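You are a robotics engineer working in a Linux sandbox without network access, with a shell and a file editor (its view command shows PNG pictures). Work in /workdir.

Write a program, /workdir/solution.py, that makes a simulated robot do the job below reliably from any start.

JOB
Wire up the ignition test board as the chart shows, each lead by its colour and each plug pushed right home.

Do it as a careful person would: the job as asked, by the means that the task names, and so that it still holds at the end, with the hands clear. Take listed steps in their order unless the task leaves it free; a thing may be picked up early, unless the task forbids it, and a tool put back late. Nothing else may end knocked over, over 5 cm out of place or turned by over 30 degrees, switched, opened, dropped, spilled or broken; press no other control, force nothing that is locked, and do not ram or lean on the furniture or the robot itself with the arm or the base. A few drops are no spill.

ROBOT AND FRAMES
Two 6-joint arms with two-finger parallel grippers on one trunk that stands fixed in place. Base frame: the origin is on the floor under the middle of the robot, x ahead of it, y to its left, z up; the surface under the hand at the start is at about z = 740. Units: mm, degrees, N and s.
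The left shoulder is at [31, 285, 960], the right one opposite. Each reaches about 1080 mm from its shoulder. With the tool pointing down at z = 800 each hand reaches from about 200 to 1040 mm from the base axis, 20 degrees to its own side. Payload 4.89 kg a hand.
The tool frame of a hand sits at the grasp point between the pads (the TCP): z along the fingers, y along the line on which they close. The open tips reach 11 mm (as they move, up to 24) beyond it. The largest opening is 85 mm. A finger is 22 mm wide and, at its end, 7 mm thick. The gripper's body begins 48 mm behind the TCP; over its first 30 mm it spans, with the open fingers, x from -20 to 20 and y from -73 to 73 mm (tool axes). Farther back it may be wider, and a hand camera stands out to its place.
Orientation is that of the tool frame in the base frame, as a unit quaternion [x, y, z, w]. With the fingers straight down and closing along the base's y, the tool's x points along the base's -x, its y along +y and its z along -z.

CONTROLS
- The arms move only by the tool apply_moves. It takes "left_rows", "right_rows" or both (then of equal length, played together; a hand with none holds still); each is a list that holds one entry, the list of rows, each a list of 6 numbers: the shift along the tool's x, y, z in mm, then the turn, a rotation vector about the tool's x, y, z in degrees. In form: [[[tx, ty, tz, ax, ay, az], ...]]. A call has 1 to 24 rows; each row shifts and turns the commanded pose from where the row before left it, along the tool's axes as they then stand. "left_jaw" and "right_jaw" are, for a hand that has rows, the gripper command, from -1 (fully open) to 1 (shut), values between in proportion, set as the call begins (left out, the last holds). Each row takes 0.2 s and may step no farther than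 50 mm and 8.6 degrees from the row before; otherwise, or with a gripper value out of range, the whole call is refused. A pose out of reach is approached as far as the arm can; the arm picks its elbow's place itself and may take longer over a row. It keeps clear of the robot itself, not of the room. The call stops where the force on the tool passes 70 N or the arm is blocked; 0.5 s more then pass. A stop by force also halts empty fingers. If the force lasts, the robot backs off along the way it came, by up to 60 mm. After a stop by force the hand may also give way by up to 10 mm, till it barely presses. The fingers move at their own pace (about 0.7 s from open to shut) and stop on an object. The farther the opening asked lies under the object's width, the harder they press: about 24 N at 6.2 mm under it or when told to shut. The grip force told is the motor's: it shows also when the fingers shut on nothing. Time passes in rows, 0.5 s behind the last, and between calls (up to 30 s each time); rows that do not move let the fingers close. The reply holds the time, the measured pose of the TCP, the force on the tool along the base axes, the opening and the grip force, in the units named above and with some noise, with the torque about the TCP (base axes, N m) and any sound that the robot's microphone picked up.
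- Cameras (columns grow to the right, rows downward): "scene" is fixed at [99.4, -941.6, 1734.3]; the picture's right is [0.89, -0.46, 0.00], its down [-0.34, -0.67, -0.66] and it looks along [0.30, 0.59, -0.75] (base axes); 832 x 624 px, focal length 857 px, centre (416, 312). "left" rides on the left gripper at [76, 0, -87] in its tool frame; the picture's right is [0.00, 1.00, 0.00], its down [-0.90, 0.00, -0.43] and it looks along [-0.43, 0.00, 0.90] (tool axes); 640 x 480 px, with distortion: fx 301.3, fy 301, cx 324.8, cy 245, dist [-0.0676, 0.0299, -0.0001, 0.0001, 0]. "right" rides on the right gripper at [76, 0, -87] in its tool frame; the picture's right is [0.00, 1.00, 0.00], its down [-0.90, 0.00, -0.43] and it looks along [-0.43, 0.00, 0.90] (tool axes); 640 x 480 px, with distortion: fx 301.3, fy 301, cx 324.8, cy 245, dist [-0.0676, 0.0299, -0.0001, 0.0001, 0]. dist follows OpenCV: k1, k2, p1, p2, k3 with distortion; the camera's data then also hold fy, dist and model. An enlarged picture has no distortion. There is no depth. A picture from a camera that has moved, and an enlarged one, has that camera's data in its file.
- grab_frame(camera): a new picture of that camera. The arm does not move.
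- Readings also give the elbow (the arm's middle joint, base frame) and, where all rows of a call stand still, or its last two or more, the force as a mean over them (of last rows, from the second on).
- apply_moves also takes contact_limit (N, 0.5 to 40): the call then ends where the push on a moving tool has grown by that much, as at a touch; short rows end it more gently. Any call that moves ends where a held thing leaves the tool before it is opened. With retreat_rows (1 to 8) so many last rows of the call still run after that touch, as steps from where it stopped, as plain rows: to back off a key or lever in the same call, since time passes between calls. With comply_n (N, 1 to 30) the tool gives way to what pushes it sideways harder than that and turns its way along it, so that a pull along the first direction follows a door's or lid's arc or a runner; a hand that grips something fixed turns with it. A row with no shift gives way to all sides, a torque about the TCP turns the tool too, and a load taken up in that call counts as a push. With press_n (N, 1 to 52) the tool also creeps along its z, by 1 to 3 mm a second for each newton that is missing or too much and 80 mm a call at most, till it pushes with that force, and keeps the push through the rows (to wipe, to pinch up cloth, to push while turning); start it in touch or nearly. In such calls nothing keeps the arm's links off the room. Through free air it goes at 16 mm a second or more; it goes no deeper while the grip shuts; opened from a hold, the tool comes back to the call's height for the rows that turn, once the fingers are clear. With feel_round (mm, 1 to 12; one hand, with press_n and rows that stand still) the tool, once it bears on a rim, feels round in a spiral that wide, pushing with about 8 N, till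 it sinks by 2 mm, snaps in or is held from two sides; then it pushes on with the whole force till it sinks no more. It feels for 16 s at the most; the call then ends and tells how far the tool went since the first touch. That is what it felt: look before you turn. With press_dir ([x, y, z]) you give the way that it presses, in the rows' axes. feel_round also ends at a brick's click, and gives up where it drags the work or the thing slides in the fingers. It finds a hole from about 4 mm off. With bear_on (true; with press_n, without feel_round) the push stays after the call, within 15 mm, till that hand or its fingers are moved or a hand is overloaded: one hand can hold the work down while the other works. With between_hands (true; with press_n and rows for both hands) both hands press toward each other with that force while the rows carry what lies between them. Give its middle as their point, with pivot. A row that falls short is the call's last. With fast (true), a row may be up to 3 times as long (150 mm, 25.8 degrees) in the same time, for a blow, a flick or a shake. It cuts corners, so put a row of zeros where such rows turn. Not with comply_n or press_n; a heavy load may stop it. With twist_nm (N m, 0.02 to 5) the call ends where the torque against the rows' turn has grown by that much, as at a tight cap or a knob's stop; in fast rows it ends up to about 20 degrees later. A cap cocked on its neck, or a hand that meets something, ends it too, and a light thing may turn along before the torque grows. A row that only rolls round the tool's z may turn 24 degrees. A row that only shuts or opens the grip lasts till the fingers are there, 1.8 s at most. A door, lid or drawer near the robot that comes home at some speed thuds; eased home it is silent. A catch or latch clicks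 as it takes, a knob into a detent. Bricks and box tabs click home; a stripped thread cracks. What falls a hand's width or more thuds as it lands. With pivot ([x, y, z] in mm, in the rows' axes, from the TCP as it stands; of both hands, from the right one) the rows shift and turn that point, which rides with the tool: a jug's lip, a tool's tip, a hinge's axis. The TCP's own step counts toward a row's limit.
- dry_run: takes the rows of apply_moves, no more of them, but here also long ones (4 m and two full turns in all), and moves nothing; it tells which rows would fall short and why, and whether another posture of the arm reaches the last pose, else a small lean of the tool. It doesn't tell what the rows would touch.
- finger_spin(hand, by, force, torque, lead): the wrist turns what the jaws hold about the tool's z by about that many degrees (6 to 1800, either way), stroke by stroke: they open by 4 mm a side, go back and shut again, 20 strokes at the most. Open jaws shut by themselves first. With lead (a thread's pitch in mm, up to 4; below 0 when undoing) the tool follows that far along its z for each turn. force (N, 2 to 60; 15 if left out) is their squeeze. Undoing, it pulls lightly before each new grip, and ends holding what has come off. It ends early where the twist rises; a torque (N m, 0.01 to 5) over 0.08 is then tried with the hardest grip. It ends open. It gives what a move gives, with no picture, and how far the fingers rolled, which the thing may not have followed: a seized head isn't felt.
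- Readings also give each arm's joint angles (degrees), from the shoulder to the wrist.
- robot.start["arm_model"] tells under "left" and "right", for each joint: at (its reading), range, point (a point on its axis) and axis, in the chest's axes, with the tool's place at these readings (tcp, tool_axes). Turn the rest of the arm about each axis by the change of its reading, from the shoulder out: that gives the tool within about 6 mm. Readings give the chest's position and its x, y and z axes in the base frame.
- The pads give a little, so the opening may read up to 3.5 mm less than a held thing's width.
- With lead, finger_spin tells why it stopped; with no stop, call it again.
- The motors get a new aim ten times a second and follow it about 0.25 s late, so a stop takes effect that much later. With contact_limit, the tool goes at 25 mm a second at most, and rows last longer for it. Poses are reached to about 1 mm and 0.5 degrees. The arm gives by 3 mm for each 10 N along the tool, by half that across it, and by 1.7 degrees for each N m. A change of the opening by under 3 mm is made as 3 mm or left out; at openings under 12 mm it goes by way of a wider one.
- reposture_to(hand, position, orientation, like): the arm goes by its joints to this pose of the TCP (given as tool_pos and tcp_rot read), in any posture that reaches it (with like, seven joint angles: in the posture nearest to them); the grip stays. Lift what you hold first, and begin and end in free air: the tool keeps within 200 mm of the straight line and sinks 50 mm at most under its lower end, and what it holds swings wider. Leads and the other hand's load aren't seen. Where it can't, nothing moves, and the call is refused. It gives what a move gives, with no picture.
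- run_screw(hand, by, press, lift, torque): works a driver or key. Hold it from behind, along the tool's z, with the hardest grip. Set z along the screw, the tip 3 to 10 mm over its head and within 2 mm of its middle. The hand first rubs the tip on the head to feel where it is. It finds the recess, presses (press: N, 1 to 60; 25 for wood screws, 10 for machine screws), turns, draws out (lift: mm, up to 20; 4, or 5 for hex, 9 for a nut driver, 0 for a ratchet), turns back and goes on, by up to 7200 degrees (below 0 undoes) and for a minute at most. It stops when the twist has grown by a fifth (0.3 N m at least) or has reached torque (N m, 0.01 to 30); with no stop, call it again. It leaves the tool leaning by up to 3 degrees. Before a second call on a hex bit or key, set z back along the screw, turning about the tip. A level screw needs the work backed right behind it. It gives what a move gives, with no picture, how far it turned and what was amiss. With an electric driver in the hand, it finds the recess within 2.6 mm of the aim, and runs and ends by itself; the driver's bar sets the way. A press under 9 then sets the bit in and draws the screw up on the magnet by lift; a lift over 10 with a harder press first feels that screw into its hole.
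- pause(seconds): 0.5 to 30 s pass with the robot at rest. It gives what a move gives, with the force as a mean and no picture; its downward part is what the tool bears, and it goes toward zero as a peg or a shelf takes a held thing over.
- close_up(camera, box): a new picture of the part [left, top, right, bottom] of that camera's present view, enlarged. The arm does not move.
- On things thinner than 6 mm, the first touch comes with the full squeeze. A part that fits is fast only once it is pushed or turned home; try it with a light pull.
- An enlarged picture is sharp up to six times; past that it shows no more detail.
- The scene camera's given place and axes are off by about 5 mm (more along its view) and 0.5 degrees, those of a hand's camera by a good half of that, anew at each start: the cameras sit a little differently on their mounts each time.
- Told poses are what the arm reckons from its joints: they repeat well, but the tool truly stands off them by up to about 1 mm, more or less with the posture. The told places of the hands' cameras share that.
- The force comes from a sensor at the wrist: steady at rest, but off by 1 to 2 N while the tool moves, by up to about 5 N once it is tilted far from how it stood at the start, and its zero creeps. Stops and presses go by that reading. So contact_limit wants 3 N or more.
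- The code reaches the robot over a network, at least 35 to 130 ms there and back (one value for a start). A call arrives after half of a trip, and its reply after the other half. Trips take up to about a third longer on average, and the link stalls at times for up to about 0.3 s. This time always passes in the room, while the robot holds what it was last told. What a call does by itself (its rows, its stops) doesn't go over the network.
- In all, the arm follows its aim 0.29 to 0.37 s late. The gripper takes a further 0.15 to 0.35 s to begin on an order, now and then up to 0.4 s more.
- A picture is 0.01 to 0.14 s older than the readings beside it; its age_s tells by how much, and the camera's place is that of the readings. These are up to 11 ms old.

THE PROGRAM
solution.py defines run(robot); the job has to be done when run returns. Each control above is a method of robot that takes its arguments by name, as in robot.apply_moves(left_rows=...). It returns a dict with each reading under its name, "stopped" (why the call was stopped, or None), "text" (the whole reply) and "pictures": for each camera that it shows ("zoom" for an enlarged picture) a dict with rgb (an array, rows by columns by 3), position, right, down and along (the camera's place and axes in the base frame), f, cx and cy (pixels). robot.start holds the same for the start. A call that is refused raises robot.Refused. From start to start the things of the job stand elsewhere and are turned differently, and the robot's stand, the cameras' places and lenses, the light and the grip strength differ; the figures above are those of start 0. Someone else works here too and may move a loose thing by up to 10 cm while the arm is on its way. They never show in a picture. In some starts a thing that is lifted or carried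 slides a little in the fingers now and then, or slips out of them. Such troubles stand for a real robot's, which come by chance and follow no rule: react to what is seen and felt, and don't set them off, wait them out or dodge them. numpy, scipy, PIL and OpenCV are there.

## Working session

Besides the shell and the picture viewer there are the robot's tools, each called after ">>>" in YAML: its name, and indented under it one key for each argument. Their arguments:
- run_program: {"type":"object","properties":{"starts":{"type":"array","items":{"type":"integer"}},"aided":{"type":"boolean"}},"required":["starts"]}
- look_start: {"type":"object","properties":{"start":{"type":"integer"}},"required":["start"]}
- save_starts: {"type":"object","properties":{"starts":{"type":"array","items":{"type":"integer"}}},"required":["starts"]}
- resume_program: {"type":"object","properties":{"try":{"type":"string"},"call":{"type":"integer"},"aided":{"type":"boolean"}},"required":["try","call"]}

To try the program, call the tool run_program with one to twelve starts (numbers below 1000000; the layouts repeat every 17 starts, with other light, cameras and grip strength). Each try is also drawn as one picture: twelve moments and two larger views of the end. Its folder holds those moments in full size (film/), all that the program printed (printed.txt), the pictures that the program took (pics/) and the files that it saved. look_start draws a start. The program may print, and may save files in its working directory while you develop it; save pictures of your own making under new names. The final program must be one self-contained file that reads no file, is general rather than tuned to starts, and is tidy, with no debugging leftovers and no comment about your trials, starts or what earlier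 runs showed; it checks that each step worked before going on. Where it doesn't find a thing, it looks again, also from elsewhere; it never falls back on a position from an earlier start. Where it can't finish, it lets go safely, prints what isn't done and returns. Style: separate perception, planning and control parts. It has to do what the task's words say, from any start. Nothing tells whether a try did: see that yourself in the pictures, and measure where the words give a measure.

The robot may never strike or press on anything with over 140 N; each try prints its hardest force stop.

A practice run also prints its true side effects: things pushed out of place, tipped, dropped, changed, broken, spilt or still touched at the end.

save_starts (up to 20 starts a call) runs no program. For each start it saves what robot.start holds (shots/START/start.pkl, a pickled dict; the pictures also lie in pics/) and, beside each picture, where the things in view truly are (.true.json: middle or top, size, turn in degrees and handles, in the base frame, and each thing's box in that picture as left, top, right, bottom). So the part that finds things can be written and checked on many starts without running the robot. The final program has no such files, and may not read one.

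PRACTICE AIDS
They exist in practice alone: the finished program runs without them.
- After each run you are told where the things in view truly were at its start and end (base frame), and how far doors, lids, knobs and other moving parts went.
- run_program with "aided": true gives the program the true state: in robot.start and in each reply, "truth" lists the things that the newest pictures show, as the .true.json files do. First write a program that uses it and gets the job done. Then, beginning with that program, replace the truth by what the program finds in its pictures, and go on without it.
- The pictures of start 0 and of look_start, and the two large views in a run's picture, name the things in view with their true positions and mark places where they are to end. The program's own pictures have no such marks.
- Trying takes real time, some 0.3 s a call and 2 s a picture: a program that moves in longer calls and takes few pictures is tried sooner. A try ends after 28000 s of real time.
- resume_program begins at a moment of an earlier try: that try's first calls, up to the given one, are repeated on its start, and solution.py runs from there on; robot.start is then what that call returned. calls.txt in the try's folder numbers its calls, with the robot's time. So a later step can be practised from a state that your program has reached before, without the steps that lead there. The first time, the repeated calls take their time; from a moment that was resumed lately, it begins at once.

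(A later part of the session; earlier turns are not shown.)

```bash
cd /workdir && cat src/f_plans.py src/g_control.py
```

```text
# ======================================================================================
# Planning: grasps, and which plug goes next
# ======================================================================================

LEANS = (45, 52, 38)      # how far the hand leans back over the wire as it takes a plug, the best first
PLUGGING_YAWS = (0, 15, -15, 30, -30, 45, -45, 60, -60)   # of the hand to the board, the best first
GRASP_OPENING = 26
HOVER = 60                # the height over a grasp from which the hand takes its first close look
STAND_OFF = 55            # how far the open hand draws back from a plug in its socket
TRAIL = 200               # how far from its plugged end a lead's other plug comes to lie, at most
BLOCKED = 10.0            # the cost of what can't be done


def parking_pose(hand):
    return Pose(np.array([380.0, 520.0 if hand == "left" else -520.0, 1030.0]))


def hands_for(board, place):
    """The two hands, first the one on whose half of the board the place is."""
    return HANDS if board.local(place)[0] < 300 else HANDS[::-1]


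def survey_poses(target):
    """Poses that look down on a place from the corners of a triangle, with stand-ins for each corner."""
    over, beyond = pose_looking_at(target, 320, 0, -10), pose_looking_at(target, 370, 0, -28)
    return [[over.moved([0, 75, 0]), beyond.moved([0, 90, 0])],
            [pose_looking_at(target, 330, 0, 10), beyond],
            [over.moved([0, -75, 0]), beyond.moved([0, -90, 0])]]


def grasp_pose(plug, lean):
    """The pads' low corner goes just past the barrel's axis, so that they bear on its rear half."""
    under = unit(plug.axis[2] * plug.axis - UP)
    slope = np.tan(np.radians(lean))
    corner = plug.point(-6.5 + 2.5 * (slope - 1 / slope)) + (BARREL_R - 1) * under
    return pose_with([-PAD_HALF_WIDTH, 0, PAD_TIP], corner, yaw_of(-plug.axis), plug.tilt - lean)


def free_leans(room, plug):
    for lean in LEANS:
        pose = grasp_pose(plug, lean)
        if room.elbow_room(pose) > -10 and room.gripping_gap(pose, GRASP_OPENING) > 2:
            yield lean


def upright_pose(held, tip_place, yaw):
    """The pose that stands a held plug (given in the tool frame) upright with its tip at a place."""
    return pose_with(held.point(PIN_TIP), tip_place, yaw, float(np.degrees(np.arctan2(held.axis[0], held.axis[2]))))


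def pressing_pose(socket, proud, yaw):
    """The pose in which the pads' low corners rest on the shoulder of a plug that stands in a socket."""
    shoulder = socket + (PIN_TIP + BARREL_END - HOME_DEPTH + proud) * UP
    return pose_with([PAD_HALF_WIDTH - 1, 0, PAD_TIP], shoulder, yaw, 30)


def stood_off(pose):
    return pose.moved(-STAND_OFF * pose.axes[:, 2])


def carry_way(board, pose, held, socket, yaw):
    """From a grasp, low over the bench, to just over the socket; the plug is turned upright on the way."""
    centre = held.out_of_frame(pose.position, pose.axes).centre
    rise = max(30, BENCH_Z + (60 if board.local(centre)[1] < -60 else 115) - centre[2])
    front = socket - 45 * heading(yaw)
    before = upright_pose(held, front + 22 * UP, yaw)
    halfway = np.r_[(centre + front)[:2] / 2, max(centre[2] + rise, SOCKET_Z + 46)]
    midway = pose_with(held.centre, halfway, 0.7 * pose.yaw + 0.3 * yaw, 0.4 * before.pitch)
    return [pose.moved(rise * UP), midway, before, upright_pose(held, socket + 18 * UP, yaw)]


def watch_poses(room, hand, socket, holder_yaw):
    """Poses from which a hand's camera sees a held plug from its own side, past the plugs that are in.

    Returns the good ones, and those that look from behind the fingers or through a plug's rising wire."""
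    side = 1 if hand == "left" else -1
    good, poor = [], []
    for bearing, elevation in ((20, 35), (30, 35), (8, 35), (38, 45), (0, 50), (-15, 30), (-30, 40)):
        pose = pose_looking_at(socket + 12 * UP, 300, holder_yaw - side * (90 + bearing), 78 - elevation)
        sight = socket - np.outer(np.arange(16, 200, 4), pose.axes @ CAMERA_CLEAR_VIEW)
        if room.clearance(np.column_stack([sight, np.full(len(sight), BARREL_R + 1)])).min() > 0:
            wires = [np.linalg.norm((sight - room.board.socket(name))[:, :2], axis=1).min() for name in room.plugged]
            (good if bearing >= 0 and min(wires, default=np.inf) > 12 else poor).append(pose)
    return good, poor


@dataclass(frozen=True, eq=False)
class Transfer:
    """Taking a plug to a socket."""
    plug: Plug
    socket: str
    cost: float


@dataclass(frozen=True)
class Shift:
    """Pinching a lead, or hooking it with shut fingers, and taking it elsewhere."""
    plug: Plug
    pinch: Pose
    opening: float
    way: list
    then: Transfer | None
    cost: float


class Strategy:
    """Weighs the ways to go on with one lead.  A cost under 1 means that no trouble is expected."""

    def __init__(self, room, colour, ends, clutter):
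        self.room, self.board, self.colour, self.ends, self.clutter = room, room.board, colour, ends, clutter
        self.sockets = room.empty_sockets(colour)

    def crowding(self, pose, opening):
        """The gap from the closing fingers to the other leads."""
        return min(gap_between(placed(finger_balls(width), pose), self.clutter) for width in (opening, opening - 10))

    def grasp_cost(self, plug):
        lean = next(free_leans(self.room, plug), None)
        if lean is None:
            return BLOCKED
        pose = grasp_pose(plug, lean)
        return (1.6 * ramp(self.crowding(pose, GRASP_OPENING), 2.5, 0) + 0.3 * ramp(self.room.elbow_room(pose), 25, 0)
                + 0.8 * min(self.room.times_tried("grasp", plug.centre), 5))

    def trailing_cost(self, first, second, socket):
        """How badly the second plug will lie once the first is in the socket."""
        place = self.board.socket(socket)
        out = (second.centre - place) * [1, 1, 0]
        distance = np.linalg.norm(out)
        rest = np.r_[(place + out * min(1, TRAIL / distance))[:2], BENCH_Z + BARREL_R]
        along, back, _ = self.board.local(rest) - self.board.local(place)
        wire_side = -np.sign(first.axis @ self.board.axes[:, 0])
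        past_hand = np.degrees(np.arctan2(wire_side * along, -back))
        cramped = ramp(self.room.elbow_room(grasp_pose(Plug(self.colour, rest, unit(out)), LEANS[0])), 10, -10)
        return (0.5 * cramped + 1.2 * ramp(back, -125, -85) + 0.9 * ramp(past_hand, 25, -5) + 0.9 * ramp(distance, 175, 110)
                + 0.3 * ramp(gap_between(np.r_[rest, BARREL_R][None], self.clutter), 25, 5) + 0.001 * distance)

    def transfers(self, plugs=None):
        """All ways to plug in one of the loose ends, the best first."""
        plugs = plugs or [end.plug for end in self.ends]
        options = []
        for plug, second in zip(plugs, plugs[::-1]):
            cost = self.grasp_cost(plug)
            options += [Transfer(plug, name, cost + (self.trailing_cost(plug, second, name) if second is not plug else 0))
                        for name in self.sockets]
        return sorted(options, key=lambda option: option.cost)

    def resting_places(self, end):
        """Other places on the bench for this end's plug, each with the transfer that would follow and its cost."""
        partner = next((e.plug for e in self.ends if e is not end), None)
        plugged = [name for name in WIRING[self.colour] if name not in self.sockets]
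        anchor = self.board.socket(plugged[0]) if plugged else partner.centre if partner else end.wire[-1]
        here = self.board.local(end.plug.centre)[0]
        for along in np.arange(max(here - 180, -130), min(here + 180, 735), 30):
            for back in np.arange(-110, -231, -24):
                place = self.board.place(along, back, BENCH_Z + BARREL_R)
                out = (place - anchor) * [1, 1, 0]
                distance, moved = np.linalg.norm(out), np.linalg.norm(place - end.plug.centre)
                if moved < 30 or not (TRAIL - 40 < distance < TRAIL + 5 if plugged else 230 < distance < 390):
                    continue
                plugs = [Plug(self.colour, place, unit(out))]
                if partner:
                    plugs.append(replace(partner, centre=partner.centre + max(distance - 305, 0) * unit(out)))
                crowded = ramp(gap_between(np.r_[place, BARREL_R][None], self.clutter), 35, 10)
                then = self.transfers(plugs)[0]
                yield plugs[0], then, then.cost + 0.6 * crowded + 0.002 * moved + 0.3 * ramp(back, -150, -110)

    def pinches(self, end):
        """Grips on the plug or its wire: the cost, the pose, the opening and the length that hangs from it."""
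        def upright(point, tangent):
            return [pose_with([0, 0, PAD_TIP], np.r_[point[:2], max(point[2] - depth, BENCH_Z)], yaw_of(tangent), 0)
                    for depth in (10, 5, 2) if abs(tangent[2]) < 0.85]

        plug, wire = end.plug, end.wire
        handles = [(cost, upright(plug.point(along), plug.axis), opening, 0.0) for cost, along, opening in
                   ((0.0, 0, 25), (0.1, 0, 19), (0.15, 13, 19), (0.25, PIN_TIP + 2, 13))]
        handles += [(cost, [grasp_pose(plug, 40)], opening, 0.0) for cost, opening in ((0.1, 25), (0.2, 19))]
        handles += [(0.005 * length, upright(wire[i], unit(wire[i + 2] - wire[i - 2])), 16, length)
                    for i in range(2, min(len(wire) - 2, 30), 2) for length in [i * WIRE_STEP - CONE_END]]
        for cost, poses, opening, length in handles:
            for shallow, pose in enumerate(poses):
                if self.room.elbow_room(pose) > -10 and self.room.gripping_gap(pose, opening) > 2:
                    yield (cost + 0.12 * shallow + 1.5 * ramp(self.crowding(pose, opening), 1, -0.5)
                           + 0.7 * self.room.times_tried("pinch", pose.position)), pose, opening, length
                    break

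    def shifts_to(self, end, places, within=np.inf):
        """Ways to take an end to each of the places, holding it within so many mm of its plug."""
        pinches = sorted((pinch for pinch in self.pinches(end) if pinch[3] < within), key=lambda pinch: pinch[0])
        lift = 75 if end.crossings or gap_between(end.balls[:16], self.clutter) < 4 else 30
        for (pinch_cost, pinch, opening, length), (goal, then, cost) in product(pinches[:7], places):
            swing = wrap(yaw_of(goal.axis) - yaw_of(end.plug.axis))
            place = goal.centre + turned(pinch.position - end.plug.centre, swing)
            place[2] = max(place[2], BENCH_Z + PAD_TIP + 2.5 * bool(pinch.pitch)) + 3
            z = pinch.position[2] + lift
            if not self.room.is_on_bench(end.plug.centre):
                z = max(pinch.position[2] + 30, SOCKET_Z + PAD_TIP + 55 + length)
            for yaw in [pinch.yaw] if pinch.pitch else [pinch.yaw, wrap(pinch.yaw + 180)]:
                start, down = replace(pinch, yaw=yaw), Pose(place, yaw + swing, pinch.pitch)
                if self.room.elbow_room(down) > -5 and np.linalg.norm(place - pinch.position) > 25:
                    yield Shift(end.plug, start, opening, [start.at_height(z), down.at_height(z), down], then,
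                                cost + pinch_cost + 0.002 * abs(swing) + 0.0005 * abs(yaw))

    def shifts(self):
        """Ways to lay one of the ends where the next transfer is easier, the best first."""
        options = [shift for end in self.ends
                   for shift in self.shifts_to(end, sorted(self.resting_places(end), key=lambda place: place[2])[:16])]
        return sorted(options, key=lambda option: option.cost)

    def places_beside(self, end, points):
        """Places for a plug that undo its lead's first crossing; the points are those of the lead that it lies on."""
        first = end.crossings[0]
        pivot = end.course[min(first.along + 55, len(end.course) - 1)]
        arm, spokes = (end.plug.centre - pivot) * [1, 1, 0], (points - pivot) * [1, 1, 0]
        lengths = np.linalg.norm(spokes, axis=1)
        beyond = spokes[(lengths > 45) & (lengths < np.linalg.norm(arm) + 25) & (spokes @ arm > 0)]
        past = max([first.side * wrap(yaw_of(spoke) - yaw_of(arm)) for spoke in beyond] + [0])
        for margin, stretch in product((20, 30, 40, 55), (0.95, 0.8)):
            out = turned(arm, first.side * (past + margin))
            place = np.r_[(pivot + stretch * out)[:2], BENCH_Z + BARREL_R]
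            along, back, _ = self.board.local(place)
            if -170 < along < 775 and BENCH_FRONT + 45 < back < -70:
                crowded = ramp(gap_between(np.r_[place, BARREL_R][None], self.clutter), 50, 15)
                yield Plug(self.colour, place, unit(out)), None, crowded + 0.005 * abs(margin - 40) + 0.95 - stretch

    def uncrossings(self, tangle):
        """Ways to lift an end off one of the leads in the tangle (their ends by colour) and lay it beside that."""
        for end in self.ends:
            if end.crossings and end.crossings[0].on_top and tangle.get(end.crossings[0].colour):
                points = np.vstack([under.balls[:, :3] for under in tangle[end.crossings[0].colour]])
                yield from self.shifts_to(end, list(self.places_beside(end, points)), max(end.crossings[0].along - 25, 1))

    def rakes(self):
        """Ways to drag a wire off the board's front edge, where there is no room to pinch it."""
        back = self.board.axes[:, 1]
        for i, end, pitch in product(range(0, 30, 2), self.ends, (25, 45)):
            if i < len(end.wire) and end.wire[i, 2] < BENCH_Z + 10 and self.board.local(end.wire[i])[1] > -90:
                corner = np.r_[(end.wire[i] + 8 * back)[:2], BENCH_Z]
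                hook, drawn = (pose_with([PAD_HALF_WIDTH, 0, PAD_TIP], place, self.board.yaw, lean)
                               for place, lean in ((corner, pitch), (corner - 90 * back + UP, 10)))
                if (self.room.hand_gap(hook, 0) > 1 and self.crowding(hook, 10) > 0
                        and self.room.times_tried("pinch", hook.position) < 2):
                    yield Shift(end.plug, hook, 0, [hook.moved(UP - 10 * back), drawn], None, BLOCKED / 2)


@dataclass(frozen=True)
class Manner:
    """Which hand makes a transfer, how it leans over the plug, and its yaw at the socket."""
    hand: str
    lean: float
    yaw: float


class Reach:
    """Finds the hand that can make a whole transfer or shift while the other one is parked."""

    def __init__(self, router, parked):
        self.router, self.room, self.parked = router, router.room, parked
        self.manner = cache(self.find_manner)

    def arrive(self, hand, pose, opening):
        """The arm's state after it has come down on a pose from its hover, or None."""
        state, obstacle = replace(self.parked[hand], opening=opening), self.router.body(self.parked[other(hand)])
        route = self.router.route(state, pose.moved(HOVER * UP), obstacle)
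        return route and self.router.follow(route[1], [pose], obstacle)

    def go_on(self, state, waypoints):
        return state and self.router.follow(state, waypoints, self.router.body(self.parked[other(state.hand)]))

    def watching_cost(self, state, socket):
        """0 if the other hand can get a good view of the socket past this arm, 1 if only a poor one; else None."""
        watcher, holder = self.parked[other(state.hand)], self.router.body(state)
        for cost, poses in enumerate(watch_poses(self.room, watcher.hand, socket, state.pose.yaw)):
            if any(self.router.route(watcher, pose, holder) for pose in poses):
                return cost
        return None

    def manners(self, transfer, lean):
        """The manners with that lean in which the whole transfer can be made, each with its cost."""
        board = self.room.board
        socket, grasp = board.socket(transfer.socket), grasp_pose(transfer.plug, lean)
        held = transfer.plug.into_frame(grasp.position, grasp.axes)
        holding = [replace(state, opening=2 * BARREL_R) for hand in hands_for(board, socket)
                   for state in [self.arrive(hand, grasp.moved(2 * UP), GRASP_OPENING)] if state]
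        for yaw in board.yaw + np.array(PLUGGING_YAWS):
            home = upright_pose(held, socket - HOME_DEPTH * UP, yaw)
            for state in holding if self.room.hand_gap(home, 22) > 0 else ():
                state = self.go_on(state, carry_way(board, grasp, held, socket, yaw))
                cost = self.watching_cost(state, socket) if self.go_on(state, [home, stood_off(home)]) else None
                if cost is not None:
                    yield cost + 1.5 * self.room.mishaps[transfer.socket, state.hand, yaw], Manner(state.hand, lean, yaw)

    def find_manner(self, transfer):
        for lean in free_leans(self.room, transfer.plug):
            options = []
            for cost, manner in self.manners(transfer, lean):
                if cost == 0:
                    return manner
                options.append((cost, manner))
            if options:
                return min(options, key=lambda option: option[0])[1]
        return None

    def next_move(self, strategy, may_shift):
        """The best transfer that can be made; or, if that promises trouble, a shift.  Returns it with its manner or hand."""
        transfer = next((option for option in strategy.transfers() if option.cost < BLOCKED and self.manner(option)), None)
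        cost = transfer.cost if transfer else BLOCKED
        if cost > 1.1 and (may_shift or not transfer):
            shifts = [shift for shift in strategy.shifts() if shift.cost < cost]
            promising = islice((shift for shift in shifts if self.manner(shift.then)), 40)
            found = self.first_possible(chain(promising, [] if cost < 3 else chain(shifts[:40], strategy.rakes())))
            if found:
                return found
        return transfer, transfer and self.manner(transfer)

    def first_possible(self, shifts):
        """The first of the shifts that a hand can make, with that hand; or None."""
        for shift in shifts:
            for hand in hands_for(self.room.board, shift.pinch.position):
                if self.go_on(self.arrive(hand, shift.pinch.moved(2 * UP), shift.opening), shift.way):
                    return shift, hand
        return None


# ======================================================================================
# Control: moving and looking
# ======================================================================================

class Link:
    """Passes calls to the robot, and keeps its newest readings and the sounds that it has heard."""

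    def __init__(self, robot):
        self.robot, self.readings, self.sounds = robot, dict(robot.start), set()

    def call(self, control, **arguments):
        reply = getattr(self.robot, control)(**arguments)
        self.readings.update({key: value for key, value in reply.items() if key.startswith(HANDS)})
        heard = " ".join(line for line in reply["text"].splitlines() if line.startswith("heard"))
        self.sounds |= {sound for sound in ("snap", "pop") if sound in heard}
        return reply


class Hand:
    """Moves one hand and takes its pictures."""

    def __init__(self, link, name):
        self.name, self.call, self.readings = name, link.call, link.readings
        self.model = ArmModel(link.readings["arm_model"][name], np.array(link.readings["chest position"]))
        self.mount = Mount(np.zeros(3), np.zeros(3), np.ones(3))
        self.pose = Pose(self.position)
        self.resync()
        self.lens = View(link.readings["pictures"][name], name, self.mount)
        self.lens_place = (self.lens.told_position - self.position) @ self.axes
        self.lens_axes = self.axes.T @ self.lens.told_axes

    def read(self, what):
        return np.array(self.readings[f"{self.name}_{what}"], float)

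    position = property(lambda self: self.read("tool_pos"))
    axes = property(lambda self: Rotation.from_quat(self.read("tcp_rot")).as_matrix())
    force = property(lambda self: self.read("ft_force"))
    opening = property(lambda self: round(float(self.read("opening")), 1))
    state = property(lambda self: ArmState(self.name, self.pose, self.read("joint angles")[self.model.moving], self.opening))

    def resync(self):
        """Take the measured pose as the commanded one, as the robot does after a stop."""
        self.commanded = self.position, self.axes
        side, along = self.axes[:, 1], self.axes[:, 2]
        yaw = self.pose.yaw + wrap(yaw_of(side) - 90 - self.pose.yaw)
        self.pose = Pose(self.position, yaw, float(np.degrees(np.arctan2(along @ heading(yaw), -along[2]))))

    def trim(self):
        """At rest in free air, correct what the commanded pose is thought to be, so that errors don't add up."""
        askew = Rotation.from_matrix(self.commanded[1].T @ self.axes).magnitude() > np.radians(0.6)
        self.commanded = self.position, self.axes if askew else self.commanded[1]

    def move(self, waypoints, step=45.0, turn=8.0, opening=None, rest=1, **options):
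        """Go through the waypoints and rest for some rows.  Returns why the robot stopped short, or None."""
        poses = interpolate(self.pose, list(waypoints) + [waypoints[-1]] * rest, step, turn)
        if opening is not None:
            options[f"{self.name}_jaw"] = float(np.clip(1 - 2 * opening / 85, -1, 1))
        while poses:
            rows = []
            while poses and len(rows) < 24:
                position, axes = self.commanded
                shift = (poses[0].position - position) @ axes
                spin = Rotation.from_matrix(axes.T @ poses[0].axes).as_rotvec(degrees=True)
                share = min(1.0, 49 / max(np.linalg.norm(shift), 1), 8.5 / max(np.linalg.norm(spin), 1))
                rows.append([round(float(x), 5) for x in share * np.r_[shift, spin]])
                self.commanded = (position + share * axes @ shift,
                                  axes @ Rotation.from_rotvec(share * spin, degrees=True).as_matrix())
                if share == 1.0:
                    self.pose = poses.pop(0)
            reply = self.call("apply_moves", **{f"{self.name}_rows": [rows]}, **options)
            trouble = reply["stopped"] or next((remark for remark in reply if "out of reach" in remark), None)
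            if trouble:
                self.resync()
                return trouble
        return None

    def settle(self, goal, **options):
        """Go to a pose in free air and take out what the arm falls short of it."""
        stopped = self.move([goal], step=12, turn=5, **options)
        for _ in range(2):
            if stopped or np.linalg.norm(goal.position - self.position) < 0.6:
                break
            self.trim()
            stopped = self.move([goal])
        return stopped

    def grip(self, opening):
        return self.move([self.pose], opening=opening, rest=0)

    def fingers(self, margin):
        balls = finger_balls(self.opening)
        return np.column_stack([balls[:, :3] @ self.axes.T + self.position, balls[:, 3] + margin])

    def look(self):
        view = View(self.call("grab_frame", camera=self.name)["pictures"][self.name], self.name, self.mount)
        view.hide(self.fingers(2))
        return view

    def camera(self):
        """The camera's model as the hand now stands."""
        self.lens.told_position, self.lens.told_axes = self.position + self.axes @ self.lens_place, self.axes @ self.lens_axes
        self.lens.use_mount(self.mount.shift, self.mount.turn)
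        return self.lens

    def sees(self, target):
        lens = self.camera()
        sight = unit(target - lens.position)
        fingers = self.fingers(6)
        past = np.linalg.norm(np.cross(fingers[:, :3] - lens.position, sight), axis=1) > fingers[:, 3]
        return lens.shows(lens.project(target), 25) and past.all()

    def look_closely(self, target, radius):
        """An enlarged picture of what lies within radius of the target."""
        lens = self.camera()
        half = np.clip(radius * lens.pixels_per_mm(target), 40, 220) * np.array([4 / 3, 1])
        middle = np.clip(lens.project(target), half, lens.size - half)
        box = [int(round(x)) for x in np.r_[middle - half, middle + half]]
        return View(self.call("close_up", camera=self.name, box=box)["pictures"]["zoom"], self.name, self.mount)


class Robot:
    """The two hands, and moves that keep them clear of each other."""

    def __init__(self, robot):
        link = Link(robot)
        self.sounds = link.sounds
        self.hands = {name: Hand(link, name) for name in HANDS}
        self.room = Room(np.array([hand.model.points[0] for hand in self.hands.values()]))
        self.router = Router({name: hand.model for name, hand in self.hands.items()}, self.room)
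        self.parked = {name: ArmState(name, parking_pose(name), hand.model.joints_for(parking_pose(name)), GRASP_OPENING)
                       for name, hand in self.hands.items()}

    def partner(self, hand):
        return self.hands[other(hand.name)]

    def nearest_first(self, place):
        return [self.hands[name] for name in hands_for(self.room.board, place)]

    def can_follow(self, hand, waypoints):
        return self.router.follow(hand.state, waypoints, self.router.body(self.partner(hand).state)) is not None

    def go(self, hand, goal, opening=None):
        """Travel to a pose past the other arm as it stands.  Returns whether the hand got there."""
        state = replace(hand.state, opening=max(hand.opening, opening or 0))
        route = self.router.route(state, goal, self.router.body(self.partner(hand).state))
        if route is None or hand.move(route[0], opening=opening):
            return False
        hand.trim()
        return np.linalg.norm(hand.position - goal.position) < 8

    def park(self, hand):
        """Take a hand out of the way, by a step aside first if need be.  Returns whether it is there."""
        goal = parking_pose(hand.name)
        if np.linalg.norm(hand.position - goal.position) < 8 or self.go(hand, goal):
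            return True
        inward = -np.sign(hand.position[1])
        for shift in ([0, 0, 40], [50, 0, 30], [0, 80 * inward, 30], [60, 100 * inward, 60], [-40, 0, 30]):
            aside = [hand.pose.moved(np.array(shift, float))]
            if self.can_follow(hand, aside) and not hand.move(aside, step=20) and self.go(hand, goal):
                return True
        return False

    def clear_for(self, hand):
        """Park the other hand, and this one first if it stands in its way."""
        partner = self.partner(hand)
        return self.park(partner) or (self.park(hand) and self.park(partner))

    def go_alone(self, hand, goal, opening=None):
        """Like go, but the other hand makes way if it has to."""
        if self.go(hand, goal, opening):
            return True
        if not self.router.route(self.parked[hand.name], goal, self.router.body(self.parked[other(hand.name)])):
            return False
        return self.clear_for(hand) and (self.go(hand, goal, opening) or (self.park(hand) and self.go(hand, goal, opening)))
```

```bash
cd /workdir && sed -n 1,290p src/h_job.py
```

```text
# ======================================================================================
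# Control: handling one plug
# ======================================================================================

def holds_plug(hand):
    return 2 * BARREL_R - 2 < hand.opening < 2 * BARREL_R + 2.5


def rise(hand, opening):
    """Open the fingers and take the hand straight up out of the leads."""
    hand.grip(opening)
    hand.move([hand.pose.moved(HOVER * UP)], step=20)


def sight_plug(hand, plug, reach, swing):
    view = hand.look_closely(plug.centre, 34 + reach)
    view.hide(hand.fingers(0))
    seen = track_plug(view, plug, reach, swing)
    contrast = min(barrel_contrasts([view], seen, wire_alongside=pin_shows(view, seen)), default=1)
    return seen if seen.score > PLUG_SEEN and contrast > 0.15 else None


def touch_down(hand, pose, beyond):
    """Lower the hand to a pose and so far beyond, the last of the way slowly.  Returns whether it met something."""
    for _ in range(2):
        touched = hand.move([pose.moved(2 * UP)], step=1.5, rest=0, contact_limit=4)
        if hand.position[2] < pose.position[2] + 5:
            return bool(hand.move([pose.moved(-beyond * UP)], step=0.6, contact_limit=4))
    return bool(touched)


def pick(room, hand, plug, lean):
    """From the hover, take the plug, following it if it moves.  Returns it in the tool frame, or None."""
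    for _ in range(4):
        if plug is None or room.gripping_gap(grasp_pose(plug, lean), GRASP_OPENING) < 0:
            return None
        hand.move([grasp_pose(plug, lean).moved(15 * UP)], step=15, turn=6, opening=GRASP_OPENING)
        plug, before = sight_plug(hand, plug, 12, 30), plug
        if plug is not None and np.linalg.norm(plug.centre - before.centre) < 4 and plug.axis @ before.axis > 0.985:
            break
    else:
        return None

    grasp = grasp_pose(plug, lean)
    on_bench = lowest_point(plug.centre, plug.axis) < BENCH_Z + 4 and plug.tilt < 15
    hand.move([grasp.moved(7 * UP)], step=6, rest=0)
    touched = touch_down(hand, grasp, 3 * on_bench)
    if hand.position[2] > grasp.position[2] + 3.5:
        return None
    plug = sight_plug(hand, plug, 8, 20)
    if plug is None or abs(plug.into_frame(hand.position, hand.axes).centre[1]) > GRASP_OPENING / 2 - BARREL_R + 1:
        return None
    hand.move([grasp_pose(plug, lean).at_height(hand.position[2] + (0.7 if touched else 0))], step=4, turn=4, rest=0)
    hand.grip(0)
    if not holds_plug(hand):
        return None
    held = plug.into_frame(hand.position, hand.axes)
    return replace(held, centre=held.centre * [1, 0, 1], axis=unit(held.axis * [1, 0, 1]))


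class Plugging:
    """Brings a plug that hovers over its socket home, with the other hand's camera watching from the side."""

    def __init__(self, robot, hand, held, socket, yaw):
        self.robot, self.hand, self.watcher = robot, hand, robot.partner(hand)
        self.held, self.socket, self.yaw = held, socket, yaw
        self.offsets = {}

    @property
    def plug(self):
        return self.held.out_of_frame(self.hand.position, self.hand.axes)

    @property
    def depth(self):
        return self.socket[2] - self.plug.point(PIN_TIP)[2]

    def pose(self, height):
        return upright_pose(self.held, self.socket + height * UP, self.yaw)

    def fits(self):
        """Whether there is room for the hand as it would have to lean."""
        return self.robot.room.hand_gap(self.pose(-HOME_DEPTH / 2), 2 * BARREL_R) > -1

    def look(self, find_holes=False):
        """Both cameras' views, each shifted so that the socket's hole is where it belongs."""
        views = [hand.look_closely(self.socket + max(14 - self.depth, 14) * UP * 0.8, 30) for hand in (self.hand, self.watcher)]
        for view in views:
            pixel = find_hole(view, self.socket, 4) if find_holes else None
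            if pixel is not None:
                self.offsets[view.hand] = view.offset_to(self.socket, pixel)
            view.position = view.position + self.offsets.get(view.hand, 0)
        fingers = self.hand.fingers(0.5)
        closing = self.hand.axes[:, 1]
        views[1].hide(fingers[((fingers[:, :3] - self.hand.position) @ closing) * ((views[1].position - self.socket) @ closing) > 0])
        return views

    def measure(self, views, reach, swing):
        """Learn how the plug sits in the fingers.  Returns whether it was seen."""
        seen = fit_held_plug(views, self.plug, self.hand.axes[:, 1], reach, swing)
        if seen.score > HELD_SEEN:
            self.held = seen.into_frame(self.hand.position, self.hand.axes)
        return seen.score > HELD_SEEN

    def watch_from(self, pose, picky):
        """Bring the other hand's camera to that pose and find the plug and, if picky, the hole."""
        self.offsets = {}
        if self.hand.settle(self.pose(18)) or not self.robot.go(self.watcher, pose) or not holds_plug(self.hand):
            return False
        views = self.look(find_holes=True)
        return (self.watcher.name in self.offsets or not picky) and self.measure(views, 9, 32)

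    def line_up(self, picky):
        """Stand the plug upright just over the hole.  Returns whether that was seen; if picky, by its pin."""
        for tolerance in (0.8, 0.8, 1.0, 1.2):
            if not self.fits():
                return False
            if self.plug.tilt < 84:
                self.hand.move([self.pose(max(-self.depth, 10))], step=10, turn=6, rest=0)
            if self.hand.settle(self.pose(3.5)) or not holds_plug(self.hand):
                return False
            views = self.look()
            if not self.measure(views, 3, 8) or (picky and not pin_shows(views[1], self.plug)):
                return False
            if np.linalg.norm((self.plug.point(PIN_TIP) - self.socket)[:2]) < tolerance and self.plug.tilt > 86:
                return True
        return False

    def feel_for_hole(self):
        """Let the pin slide round on the rim.  Returns whether it sank in."""
        hand = self.hand
        hand.move([hand.pose.at_height(hand.position[2] + 0.5)], step=4)
        ending = hand.move([hand.pose], press_n=12, feel_round=4, press_dir=[float(x) for x in -UP @ hand.axes])
        hand.resync()
        return "sank" in (ending or "") and self.depth > 3.4

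    def stands_in_hole(self):
        """Ease off and look whether the plug is upright with its pin in the socket."""
        self.hand.move([self.hand.pose.at_height(self.hand.position[2])], step=3)
        return (self.measure(self.look(), 9, 32) and self.plug.tilt > 80 and self.depth > 3
                and np.linalg.norm((self.plug.point(PIN_TIP) - self.socket)[:2]) < 3)

    def push(self):
        """Push the plug in, and on after its snap.  Returns False if the pin didn't find the hole."""
        hand = self.hand
        self.robot.sounds.discard("snap")
        top = hand.pose.moved(self.socket - self.plug.point(PIN_TIP))
        hand.move([top.moved(1.5 * UP)], rest=3)
        rest_force = hand.force[2]
        hand.move([top.moved(-6.5 * UP)], step=2, rest=3)
        on_rim = self.depth < 3.4 and hand.force[2] - rest_force > 7
        if not on_rim or self.feel_for_hole():
            top = hand.pose.at_height(top.position[2])
            for command in np.arange(14, 27, 2.5):
                stopped = hand.move([top.moved(-command * UP)], step=2, rest=2)
                pad_corner = hand.position + hand.axes @ [PAD_HALF_WIDTH, 0, PAD_TIP]
                enough = 21 if "snap" in self.robot.sounds else 30
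                if stopped or pad_corner[2] < self.socket[2] + 1 or hand.force[2] - rest_force > enough:
                    break
            if "snap" in self.robot.sounds or self.stands_in_hole():
                return True
        hand.move([top.moved(12 * UP)], step=4)
        return False

    def plug_in(self):
        """Line up and push, watching from another side if that fails.  Returns whether the pin went in."""
        good, poor = watch_poses(self.robot.room, self.watcher.name, self.socket, self.yaw)
        pushes = 0
        for picky, pose in product((True, False), good + poor):
            if pushes == 3 or not holds_plug(self.hand) or not self.fits():
                break
            known = self.held
            if not (self.watch_from(pose, picky) and self.line_up(picky)):
                self.held = known
            elif self.push():
                return True
            else:
                pushes += 1
        return False

    def standing(self):
        """How far the released plug stands proud, or None if it isn't in the socket."""
        views = [hand.look_closely(self.socket + 14 * UP, 30) for hand in (self.hand, self.watcher)]
        for view in views:
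            view.position = view.position + self.offsets.get(view.hand, 0)
        return standing_height(views, self.held.colour, self.socket)


def let_go(hand):
    """Ease off a plug in its socket, open, and draw back along the fingers."""
    hand.move([hand.pose.at_height(hand.position[2] - 0.5)], step=3, rest=0)
    hand.grip(22)
    hand.move([stood_off(hand.pose)], step=14)


def press_down(hand, on_shoulder):
    """Push a plug that stands in its socket home by the barrel's shoulder, the fingers round its cone."""
    over = on_shoulder.moved(4 * UP)
    hand.move([stood_off(over)], step=20, opening=20, rest=0)
    if not hand.settle(over):
        hand.grip(7)
        hand.move([over], rest=3)
        rest_force = hand.force[2]
        for command in np.arange(6, 30, 2.5):
            if hand.move([on_shoulder.moved(-command * UP)], step=2, rest=2) or hand.force[2] - rest_force > 24:
                break
    let_go(hand)


def withdraw(robot, hand):
    """Draw back from the board's leads along the fingers as far as the arm can."""
    for distance in (70, 45, 20):
        way = [hand.pose.moved(-distance * hand.pose.axes[:, 2])]
        if robot.can_follow(hand, way):
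            hand.move(way, step=25, rest=0)
            return


def put_back(hand, grasp, way):
    """Carry a plug that is still held back along the way to where it was taken, and let go."""
    if hand.opening > 2 and not hand.move(way[::-1] + [grasp.moved(12 * UP)], step=20, turn=7, rest=0):
        hand.move([grasp.moved(UP)], step=3, contact_limit=4)
    rise(hand, GRASP_OPENING)


# ======================================================================================
# Control: the whole job
# ======================================================================================

class Job:
    MOST_STEPS = 50
    MOST_SHIFTS = 3   # in a row for one lead, before an awkward grasp is tried anyway
    MOST_UNCROSSINGS = 6
    MOST_IDLE = 8     # steps in a row in which nothing could be tried

    def __init__(self, robot):
        self.robot = Robot(robot)
        self.room = self.robot.room
        self.ends = {colour: [] for colour in WIRING}   # each lead's loose ends as last seen
        self.shifts = Counter()                         # since the lead's last transfer was tried
        self.setbacks = Counter()                       # steps since its last plug went in
        self.steps = self.uncrossings = self.idle = 0

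    @property
    def board(self):
        return self.room.board

    def unfinished(self):
        return [colour for colour in WIRING if self.room.empty_sockets(colour)]

    # ---------------------------------------------------------------- looking round

    def find_board(self):
        """Find the row of sockets, and from it how the hand cameras sit.  Returns whether that worked."""
        views = []
        for x, y in ((480, 220), (560, 160), (420, 320)):
            for hand, side in zip(self.robot.hands.values(), (1, -1)):
                if self.robot.go(hand, Pose(np.array([x, side * y, 1030.0]))):
                    views.append(hand.look())
            self.room.board = match_board(np.concatenate([spot_holes(view) for view in views] or [np.zeros((0, 3))]))
            if self.board is not None:
                break
        else:
            return False
        survey = []
        for hand, along in zip(self.robot.hands.values(), (130, 480)):
            for pose in (pose_looking_at(self.board.place(along, -30, SOCKET_Z), 210, 0, 25),
                         pose_looking_at(self.board.place(along, -20, SOCKET_Z), 280, 70 if along > 300 else -70, 25)):
                if self.robot.go_alone(hand, pose):
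                    views.append(hand.look())
            survey += self.look_round(self.board.place(along, -125, BENCH_Z))
        mounts = {name: hand.mount for name, hand in self.robot.hands.items()}
        for reach in (12, 4):
            self.room.board, sightings = calibrate(views + survey, self.board, mounts, reach)
        if min(map(len, sightings.values())) < 4:
            return False
        for name, mount in mounts.items():
            mount.white = white_of(sightings[name], self.board)
        self.note_leads(survey)
        return True

    def look_round(self, place):
        """Up to three views of a place, taken by the nearer hand as far as it can."""
        views = []
        for poses in survey_poses(place):
            for hand, pose in product(self.robot.nearest_first(place), poses):
                if self.robot.go_alone(hand, pose, opening=GRASP_OPENING):
                    views.append(hand.look())
                    break
        return views
```

```bash
cd /workdir && sed -n 290,540p src/h_job.py; cat dev/tail.txt
```

```text
    def note_leads(self, views):
        """Remember the loose ends that the views show.  Returns the colours of the leads seen whole."""
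        whole = set()
        for colour in self.unfinished():
            ends = find_lead(views, colour, self.room)
            if len(ends) == len(self.room.empty_sockets(colour)):
                whole.add(colour)
            if len(ends) >= len(self.ends[colour]):
                self.ends[colour] = ends
        for colour in whole:
            self.ends[colour] = [replace(end, crossings=find_crossings(views, end, self.others(colour)))
                                 for end in self.ends[colour]]
        return whole

    def others(self, colour):
        return [end for name in self.unfinished() if name != colour for end in self.ends[name]]

    def search(self, colour):
        """Look for a lead where it is thought to be, then farther afield.  Returns the leads seen whole."""
        points = [self.board.socket(name) for name in WIRING[colour] if name in self.room.plugged]
        points += [end.plug.centre for end in self.ends[colour]]
        along = self.board.local(np.mean(points or [self.board.socket(name) for name in WIRING[colour]], axis=0))[0]
        self.ends[colour], views = [], []
        for aside, back in ((0, -125), (0, -20), (-170, -150), (170, -150)):
            views += self.look_round(self.board.place(along + aside, back, BENCH_Z))
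            whole = self.note_leads(views)
            while self.unmask(colour, views):
                self.ends[colour] = []
                whole = self.note_leads(views)
            if colour in whole:
                break
        return whole

    def unmask(self, colour, views):
        """Look closely at the lead's doubtful plugs.  Returns whether one of them newly turned out to be none."""
        for plug in (end.plug for end in self.ends[colour] if views):
            hand = self.robot.hands[views[-1].hand]
            if (colour == "black" or plug.score < 0.4) and not self.room.is_phantom(colour, plug.centre) and hand.sees(plug.centre):
                if sight_plug(hand, plug, 4, 10) is None:
                    self.room.phantoms.append(plug)
                    return True
        return False

    # ---------------------------------------------------------------- choosing

    def strategy(self, colour):
        clutter = [end.balls for end in self.others(colour)]
        return Strategy(self.room, colour, self.ends[colour], np.vstack(clutter + [np.zeros((0, 4))]))

    def covers(self, colour):
        """The loose leads that lie on this one."""
        return {c.colour for end in self.ends[colour] for c in end.crossings if not c.on_top} & set(self.unfinished())

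    def burden(self, colour):
        """Leads that lie on top go first, then those half plugged in, then the easy ones."""
        ends, begun = self.ends[colour], len(self.room.empty_sockets(colour)) == 1
        cost = min(self.strategy(colour).transfers()[0].cost, 2.5) if ends else 0
        return cost + 4 * len(self.covers(colour)) - 3 * begun + 1.5 * max(self.setbacks[colour] - 2, 0)

    def next_lead(self):
        """The lead to go on with, freshly seen."""
        fresh, searched = set(), set()
        while True:
            colour = min(self.unfinished(), key=self.burden)
            if colour in fresh | searched:
                return colour
            fresh |= self.search(colour)
            searched.add(colour)

    def uncrossing(self, colour, reach):
        """If even this lead lies under another, they are twisted together: a shift that parts them, or None."""
        tangle = {name: self.ends[name] for name in sorted(self.covers(colour) | {colour})}
        if len(tangle) == 1 or self.uncrossings == self.MOST_UNCROSSINGS:
            return None
        options = [shift for name in tangle for shift in self.strategy(name).uncrossings(tangle)]
        found = reach.first_possible(sorted(options, key=lambda option: option.cost)[:60])
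        self.uncrossings += bool(found)
        return found

    # ---------------------------------------------------------------- acting

    def step(self):
        """Plug in one more end, or lay a lead better for that."""
        colour = self.next_lead()
        reach = Reach(self.robot.router, self.robot.parked)
        move, how = (self.uncrossing(colour, reach)
                     or reach.next_move(self.strategy(colour), may_shift=self.shifts[colour] < self.MOST_SHIFTS))
        self.steps += 1
        self.idle = 0 if move else self.idle + 1
        self.setbacks[colour] += 1 if move else 2
        if isinstance(move, Shift):
            self.shifts[colour] += move.then is not None
            self.shift(move, self.robot.hands[how])
            self.room.tried["pinch"].append(move.pinch.position)
        elif move:
            self.shifts[colour] = 0
            if self.transfer(move, how):
                self.setbacks[colour] = 0
            else:
                self.room.tried["grasp"].append(move.plug.centre)

    def come_over(self, hand, pose):
        return self.robot.clear_for(hand) and self.robot.go_alone(hand, pose.moved(HOVER * UP), opening=44)

    def confirm(self, hand, plug):
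        """The plug as it is seen from the hover, or None if it isn't there."""
        seen = sight_plug(hand, plug, 18, 40)
        if seen is None:
            self.room.phantoms.append(plug)
        return seen

    def shift(self, shift, hand):
        """Take hold of the lead and lay it elsewhere, without tugging at it."""
        if not self.come_over(hand, shift.pinch):
            return
        pinch = shift.pinch
        if hand.sees(shift.plug.centre):
            seen = self.confirm(hand, shift.plug)
            if seen is None:
                return
            corrected = pinch.moved((seen.centre - shift.plug.centre) * [1, 1, 0])
            if np.linalg.norm(pinch.position - seen.centre) < 40 and self.room.gripping_gap(corrected, shift.opening) > 0:
                pinch = corrected
        hand.move([pinch.moved(30 * UP)], step=16, rest=2, opening=shift.opening)
        hand.settle(pinch.moved(14 * UP))
        touch_down(hand, pinch, 2)
        if hand.position[2] < pinch.position[2] + 4:
            hand.move([hand.pose.at_height(hand.position[2] + 0.5)], rest=0)
            hand.grip(0)
            hand.move(shift.way, step=12, rest=0, contact_limit=8)
        rise(hand, shift.opening + 6)

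    def transfer(self, transfer, manner):
        """Take the plug to its socket.  Returns whether it is in."""
        robot, hand = self.robot, self.robot.hands[manner.hand]
        colour, socket = transfer.plug.colour, self.board.socket(transfer.socket)
        plug = self.come_over(hand, grasp_pose(transfer.plug, manner.lean)) and self.confirm(hand, transfer.plug)
        if not plug:
            return False
        held = pick(self.room, hand, plug, manner.lean)
        if held is None:
            rise(hand, GRASP_OPENING)
            return False

        grasp = hand.pose
        way = carry_way(self.board, grasp, held, socket, manner.yaw)
        if hand.move(way, step=20, turn=7) or not holds_plug(hand):
            put_back(hand, grasp, way[:1])
            return False
        plugging = Plugging(robot, hand, held, socket, manner.yaw)
        if not plugging.plug_in():
            self.room.mishaps[transfer.socket, manner.hand, manner.yaw] += 1
            robot.park(plugging.watcher)
            put_back(hand, grasp, way)
            return False

        let_go(hand)
        proud = plugging.standing()
        if proud is not None and (proud > 0.4 or "snap" not in robot.sounds):
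            press_down(hand, pressing_pose(socket, proud, manner.yaw))
            proud = plugging.standing()
        is_in = proud is not None or "snap" in robot.sounds
        if is_in:
            self.room.plugged[transfer.socket] = colour
            self.ends[colour] = [end for end in self.ends[colour] if end.plug is not transfer.plug]
        withdraw(robot, hand)
        robot.clear_for(hand)
        return is_in

    # ---------------------------------------------------------------- checking

    def examine(self, name):
        """How far the plug in that socket stands proud, or None.  A socket seen to be empty is noted as such."""
        socket = self.board.socket(name)
        for yaw, pitch in ((0, 38), (30, 38), (-30, 38), (0, 15)):
            pose = pose_looking_at(socket + 12 * UP, 260, self.board.yaw + yaw, pitch)
            for hand in self.robot.nearest_first(socket):
                if self.robot.go_alone(hand, pose):
                    view = hand.look_closely(socket + 12 * UP, 30)
                    proud = standing_height([view], self.room.plugged[name], socket)
                    if proud is not None:
                        return proud
                    if find_hole(view, socket, 3) is not None:
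                        del self.room.plugged[name]
                        return None
                    break
        return None

    def press_again(self, name, proud):
        socket = self.board.socket(name)
        for yaw, hand in product(PLUGGING_YAWS, self.robot.nearest_first(socket)):
            pose = pressing_pose(socket, proud, self.board.yaw + yaw)
            if self.robot.go_alone(hand, stood_off(pose.moved(4 * UP)), opening=20):
                press_down(hand, pose)
                withdraw(self.robot, hand)
                return

    def inspect(self):
        """Look at every plugged socket, and press what stands proud.  Returns those not seen to be right."""
        self.robot.sounds.discard("pop")
        faults = []
        for name in sorted(self.room.plugged, key=SOCKETS.get):
            proud = self.examine(name)
            if proud is not None and proud > 1.1:
                self.press_again(name, proud)
                proud = self.examine(name)
            if name in self.room.plugged and (proud is None or proud > 1.6):
                faults.append(name)
        return faults

    def may_go_on(self):
        return bool(self.unfinished()) and self.steps < self.MOST_STEPS and self.idle < self.MOST_IDLE

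    def missing(self):
        return [f"no {colour} plug in {name}" for colour in WIRING for name in self.room.empty_sockets(colour)]

    def work(self):
        """Do the job.  Returns what is left undone."""
        if not self.find_board():
            return ["the board wasn't found, so no lead is plugged in"]
        faults = []
        while self.may_go_on():
            self.step()
            if "pop" in self.robot.sounds or not self.may_go_on():
                faults = self.inspect()
        return self.missing() + [f"the plug in {name} wasn't seen to be home" for name in faults]

    def stand_back(self):
        """Set down what is still held, and take both hands away."""
        for hand in self.robot.hands.values():
            if hand.read("grip_force") > 8:
                hand.move([hand.pose.at_height(BENCH_Z + PAD_TIP + 3)], step=1.5, contact_limit=4)
                rise(hand, GRASP_OPENING)
        for hand in list(self.robot.hands.values()) * 2:
            self.robot.park(hand)


def run(robot):
    job = Job(robot)
    try:
        undone = job.work()
    except robot.Refused as refusal:
        undone = job.missing() + [f"the robot refused a call ({refusal})"]
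    job.stand_back()
    print("Not done: " + "; ".join(undone) if undone else "All five leads are plugged in as the chart shows.")


# ---- development harness ----
import pickle as _pk, time as _tm, traceback as _tb
_LOG=[]; _REC=[]; _ST={'n':0,'t':0,'pic':0,'truth':{}}
np.set_printoptions(precision=1,suppress=True,linewidth=220)
def _log(*a): _LOG.append(f"[{_ST['n']} t{_ST['t']:.0f} p{_ST['pic']}] "+' '.join(str(x) for x in a))
class _Proxy:
    def __init__(s,r): s.r=r; s.start=r.start; s.Refused=r.Refused; _REC.append(('start',{},s.slim(r.start)))
    def slim(s,r): return {k:({c:{kk:vv for kk,vv in p.items() if kk!='rgb'} for c,p in v.items()} if k=='pictures' else v) for k,v in r.items()}
    def __getattr__(s,name):
        def f(**k):
            r=getattr(s.r,name)(**k); _ST['n']+=1; _ST['t']=r.get('time_s',_ST['t']); _REC.append((name,k,s.slim(r)))
            if name in('close_up','grab_frame'): _ST['pic']+=1; _ST['truth']=r.get('truth',[])
            if r.get('stopped') and 'contact_limit' not in k: _log('  STOP',r['stopped'])
            for l in r['text'].splitlines():
                if l and not l.startswith(('left_','right_','left joints','right joints','chest','time','stops so far')) and name=='apply_moves' and 'contact_limit' not in k: _log('  TXT',l[:130])
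            return r
        return f
def _tr(p):
    c=[t for t in _ST['truth'] if t['name']==p.colour+' plug']
    if not c: return ''
    m=p.point(6); t=min(c,key=lambda t:np.linalg.norm(t['centre']-m))
    return f" err{m-t['centre']} truetilt{90-t['tilt']}"
def _pl(p,b=None):
    if p is None: return 'None'
    c=p.centre if b is None else b.local(p.centre)+[0,0,44]
    return f"{p.colour} {c} yaw{yaw_of(p.axis):.0f} tilt{p.tilt:.0f} s{p.score:.2f}"
def _wrap(owner,name,after=None,before=None):
    g=globals(); f=g[name] if owner is None else getattr(owner,name)
    def w(*a,**k):
        if before: before(*a,**k)
        r=f(*a,**k)
        if after: after(r,*a,**k)
        return r
    if owner is None: g[name]=w
    else: setattr(owner,name,w)
def _ends(r,j,v):
    for c in j.unfinished(): _log('  ends' if c in r else '  old ',' | '.join(_pl(e.plug,j.board)+f" w{len(e.wire)}"+''.join(f" {x.along}{'>' if x.on_top else '<'}{x.colour[:3]}" for x in e.crossings) for e in j.ends[c]) or c)
_wrap(Job,'note_leads',_ends)
_wrap(Job,'find_board',lambda r,j:_log('board',r,j.board,[(h.mount.shift,h.mount.turn) for h in j.robot.hands.values()]))
_wrap(Job,'transfer',lambda r,j,t,m:_log('TRANSFER ->',r),lambda j,t,m:_log('TRANSFER',_pl(t.plug,j.board),t.socket,f'c{t.cost:.2f}',m.hand,m.lean,round(m.yaw)))
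_wrap(Job,'shift',None,lambda j,s,h:_log('SHIFT',s.plug.colour+('' if s.then else ' UNX' if s.opening else ' RAKE'),j.board.local(s.pinch.position),'open',s.opening,'to',j.board.local(s.way[-1].position),f'yaw{s.pinch.yaw:.0f}>{s.way[-1].yaw:.0f} cost{s.cost:.2f}'))
_wrap(Job,'inspect',lambda r,j:_log('INSPECT',r))
_wrap(Robot,'go',lambda r,s,h,g,*a,**k:r or _log('  nogo',h.name,g.position,round(g.yaw),round(g.pitch),'at',h.position))
_wrap(None,'track_plug',lambda r,v,p,*a:_log('  track',_pl(r),'d',r.centre-p.centre,_tr(r)))
_wrap(None,'pick',lambda r,room,h,p,l:_log('  pick',r and (r.centre,round(yaw_of([r.axis[2],r.axis[0]]))),'open',h.opening,'grip',h.read('grip_force'),'z',h.position[2]))
_wrap(None,'fit_held_plug',lambda r,v,p,*a,**k:_log('  held',_pl(r),'d',r.centre-p.centre,'dtip',r.point(24)-p.point(24),_tr(r)))
_wrap(Plugging,'watch_from',lambda r,s,w,k:_log('  watch',r,k,'offs',list(s.offsets.items()),round(w.yaw),round(w.pitch)))
_wrap(None,'pin_shows',lambda r,v,p:r or _log('  NOPIN'))
_wrap(Plugging,'line_up',lambda r,s,k:_log('  line_up',r,'miss',s.plug.point(24)-s.socket))
_wrap(Job,'unmask',lambda r,j,c,v:r and _log('  PHANTOM',_pl(j.room.phantoms[-1],j.board)))
_wrap(Job,'step',lambda r,j:_log('  stepped',dict(j.setbacks),round(_tm.process_time())))
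_wrap(Robot,'park',lambda r,s,h:r or _log('  NOPARK',h.name,h.position))
def _pushlog(s): _ST['push']=len(_REC); _ST['ps']=s
def _pushed(r,s):
    h=s.hand.name; out=[]
    for n,k,q in _REC[_ST['push']:]:
        if n!='apply_moves': continue
        tip=np.array(q[h+'_tool_pos'])+Rotation.from_quat(q[h+'_tcp_rot']).as_matrix()@s.held.point(24)
        out.append(f"{s.socket[2]-tip[2]:.1f}/{q[h+'_ft_force'][2]:.0f}"+('*' if 'snap' in q['text'] else ''))
    _log('  push',r,' '.join(out),'F',s.hand.force)
_wrap(Plugging,'push',_pushed,_pushlog)
_wrap(None,'standing_height',lambda r,v,c,s:_log('  standing',c,r,_tr(seated_plug(c,s))))
def _pressed(r,h,p):
    _log('  PRESS_DOWN',' '.join(f"{p.position[2]-q[h.name+'_tool_pos'][2]:.1f}/{q[h.name+'_ft_force'][2]:.0f}/o{q[h.name+'_opening']:.0f}"+('*' if 'snap' in q['text'] else '') for n,k,q in _REC[_ST['push']:]))
_wrap(None,'press_down',_pressed,lambda h,p:_pushlog(h))
_wrap(None,'put_back',lambda r,*a:_log('  LAY_DOWN'))
_wrap(Plugging,'feel_for_hole',lambda r,s:_log('  FEEL',r,'miss',s.plug.point(24)-s.socket,_REC[-1][2]['text'][:400].split('left_')[0]))
import os as _os
_CFG=eval(open('/workdir/dev/cfg.txt').read()) if _os.path.exists('/workdir/dev/cfg.txt') else {}
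def _resume(robot):
    rec=_pk.load(open(f"/workdir/runs/{_CFG['run']}/rec.pkl",'rb')); st=dict(rec[0][2])
    for k,a,q in rec[1:_CFG['call']+1]: st.update({x:y for x,y in q.items() if x.startswith(HANDS)})
    st['pictures']={c:dict(p,rgb=np.zeros((480,640,3))) for c,p in rec[0][2]['pictures'].items()}
    for h in HANDS:
        R0,R1=(Rotation.from_quat(q[h+'_tcp_rot']).as_matrix() for q in (rec[0][2],st)); p=st['pictures'][h]
        p['position']=np.array(st[h+'_tool_pos'])+R1@R0.T@(np.array(p['position'])-rec[0][2][h+'_tool_pos'])
        for k in ('right','down','along'): p[k]=R1@R0.T@np.array(p[k])
    robot.start=st
    d=[d for d in _pk.load(open('/workdir/dev/survey2.pkl','rb')) if d['run']==_CFG['run']][0]
    def fb(j):
        j.room.board=Board(*d['b']); j.room.plugged=dict(_CFG['plugged'])
        for h,hand in j.robot.hands.items(): hand.mount.shift,hand.mount.turn,hand.mount.white=d['M'][h]
        return True
    Job.find_board=fb
if _CFG.get('offsets'):
    _push=Plugging.push
    def _offpush(s):
        if _CFG['offsets']: s.socket0=s.socket; s.socket=s.socket+_CFG['offsets'].pop(0); s.hand.settle(s.pose(3.5)); r=_push(s); s.socket=s.socket0; return r
        return _push(s)
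    Plugging.push=_offpush
_run=run
def run(robot):
    t=_tm.process_time()
    robot=_Proxy(robot)
    if _CFG.get('run'): _resume(robot)
    try: _run(robot)
    except Exception:
        _log(_tb.format_exc()); print(_tb.format_exc()[-600:])
    import resource; _log('cpu',round(_tm.process_time()-t),'MB',resource.getrusage(0).ru_maxrss//1000)
    open('log.txt','w').write('\n'.join(_LOG)+'\n'); _pk.dump(_REC,open('rec.pkl','wb'))
    print(_LOG[-1],'T',sum('TRANSFER ->' in l for l in _LOG),'S',sum('SHIFT' in l for l in _LOG),'P',sum('PRESS_DOWN' in l for l in _LOG))
```

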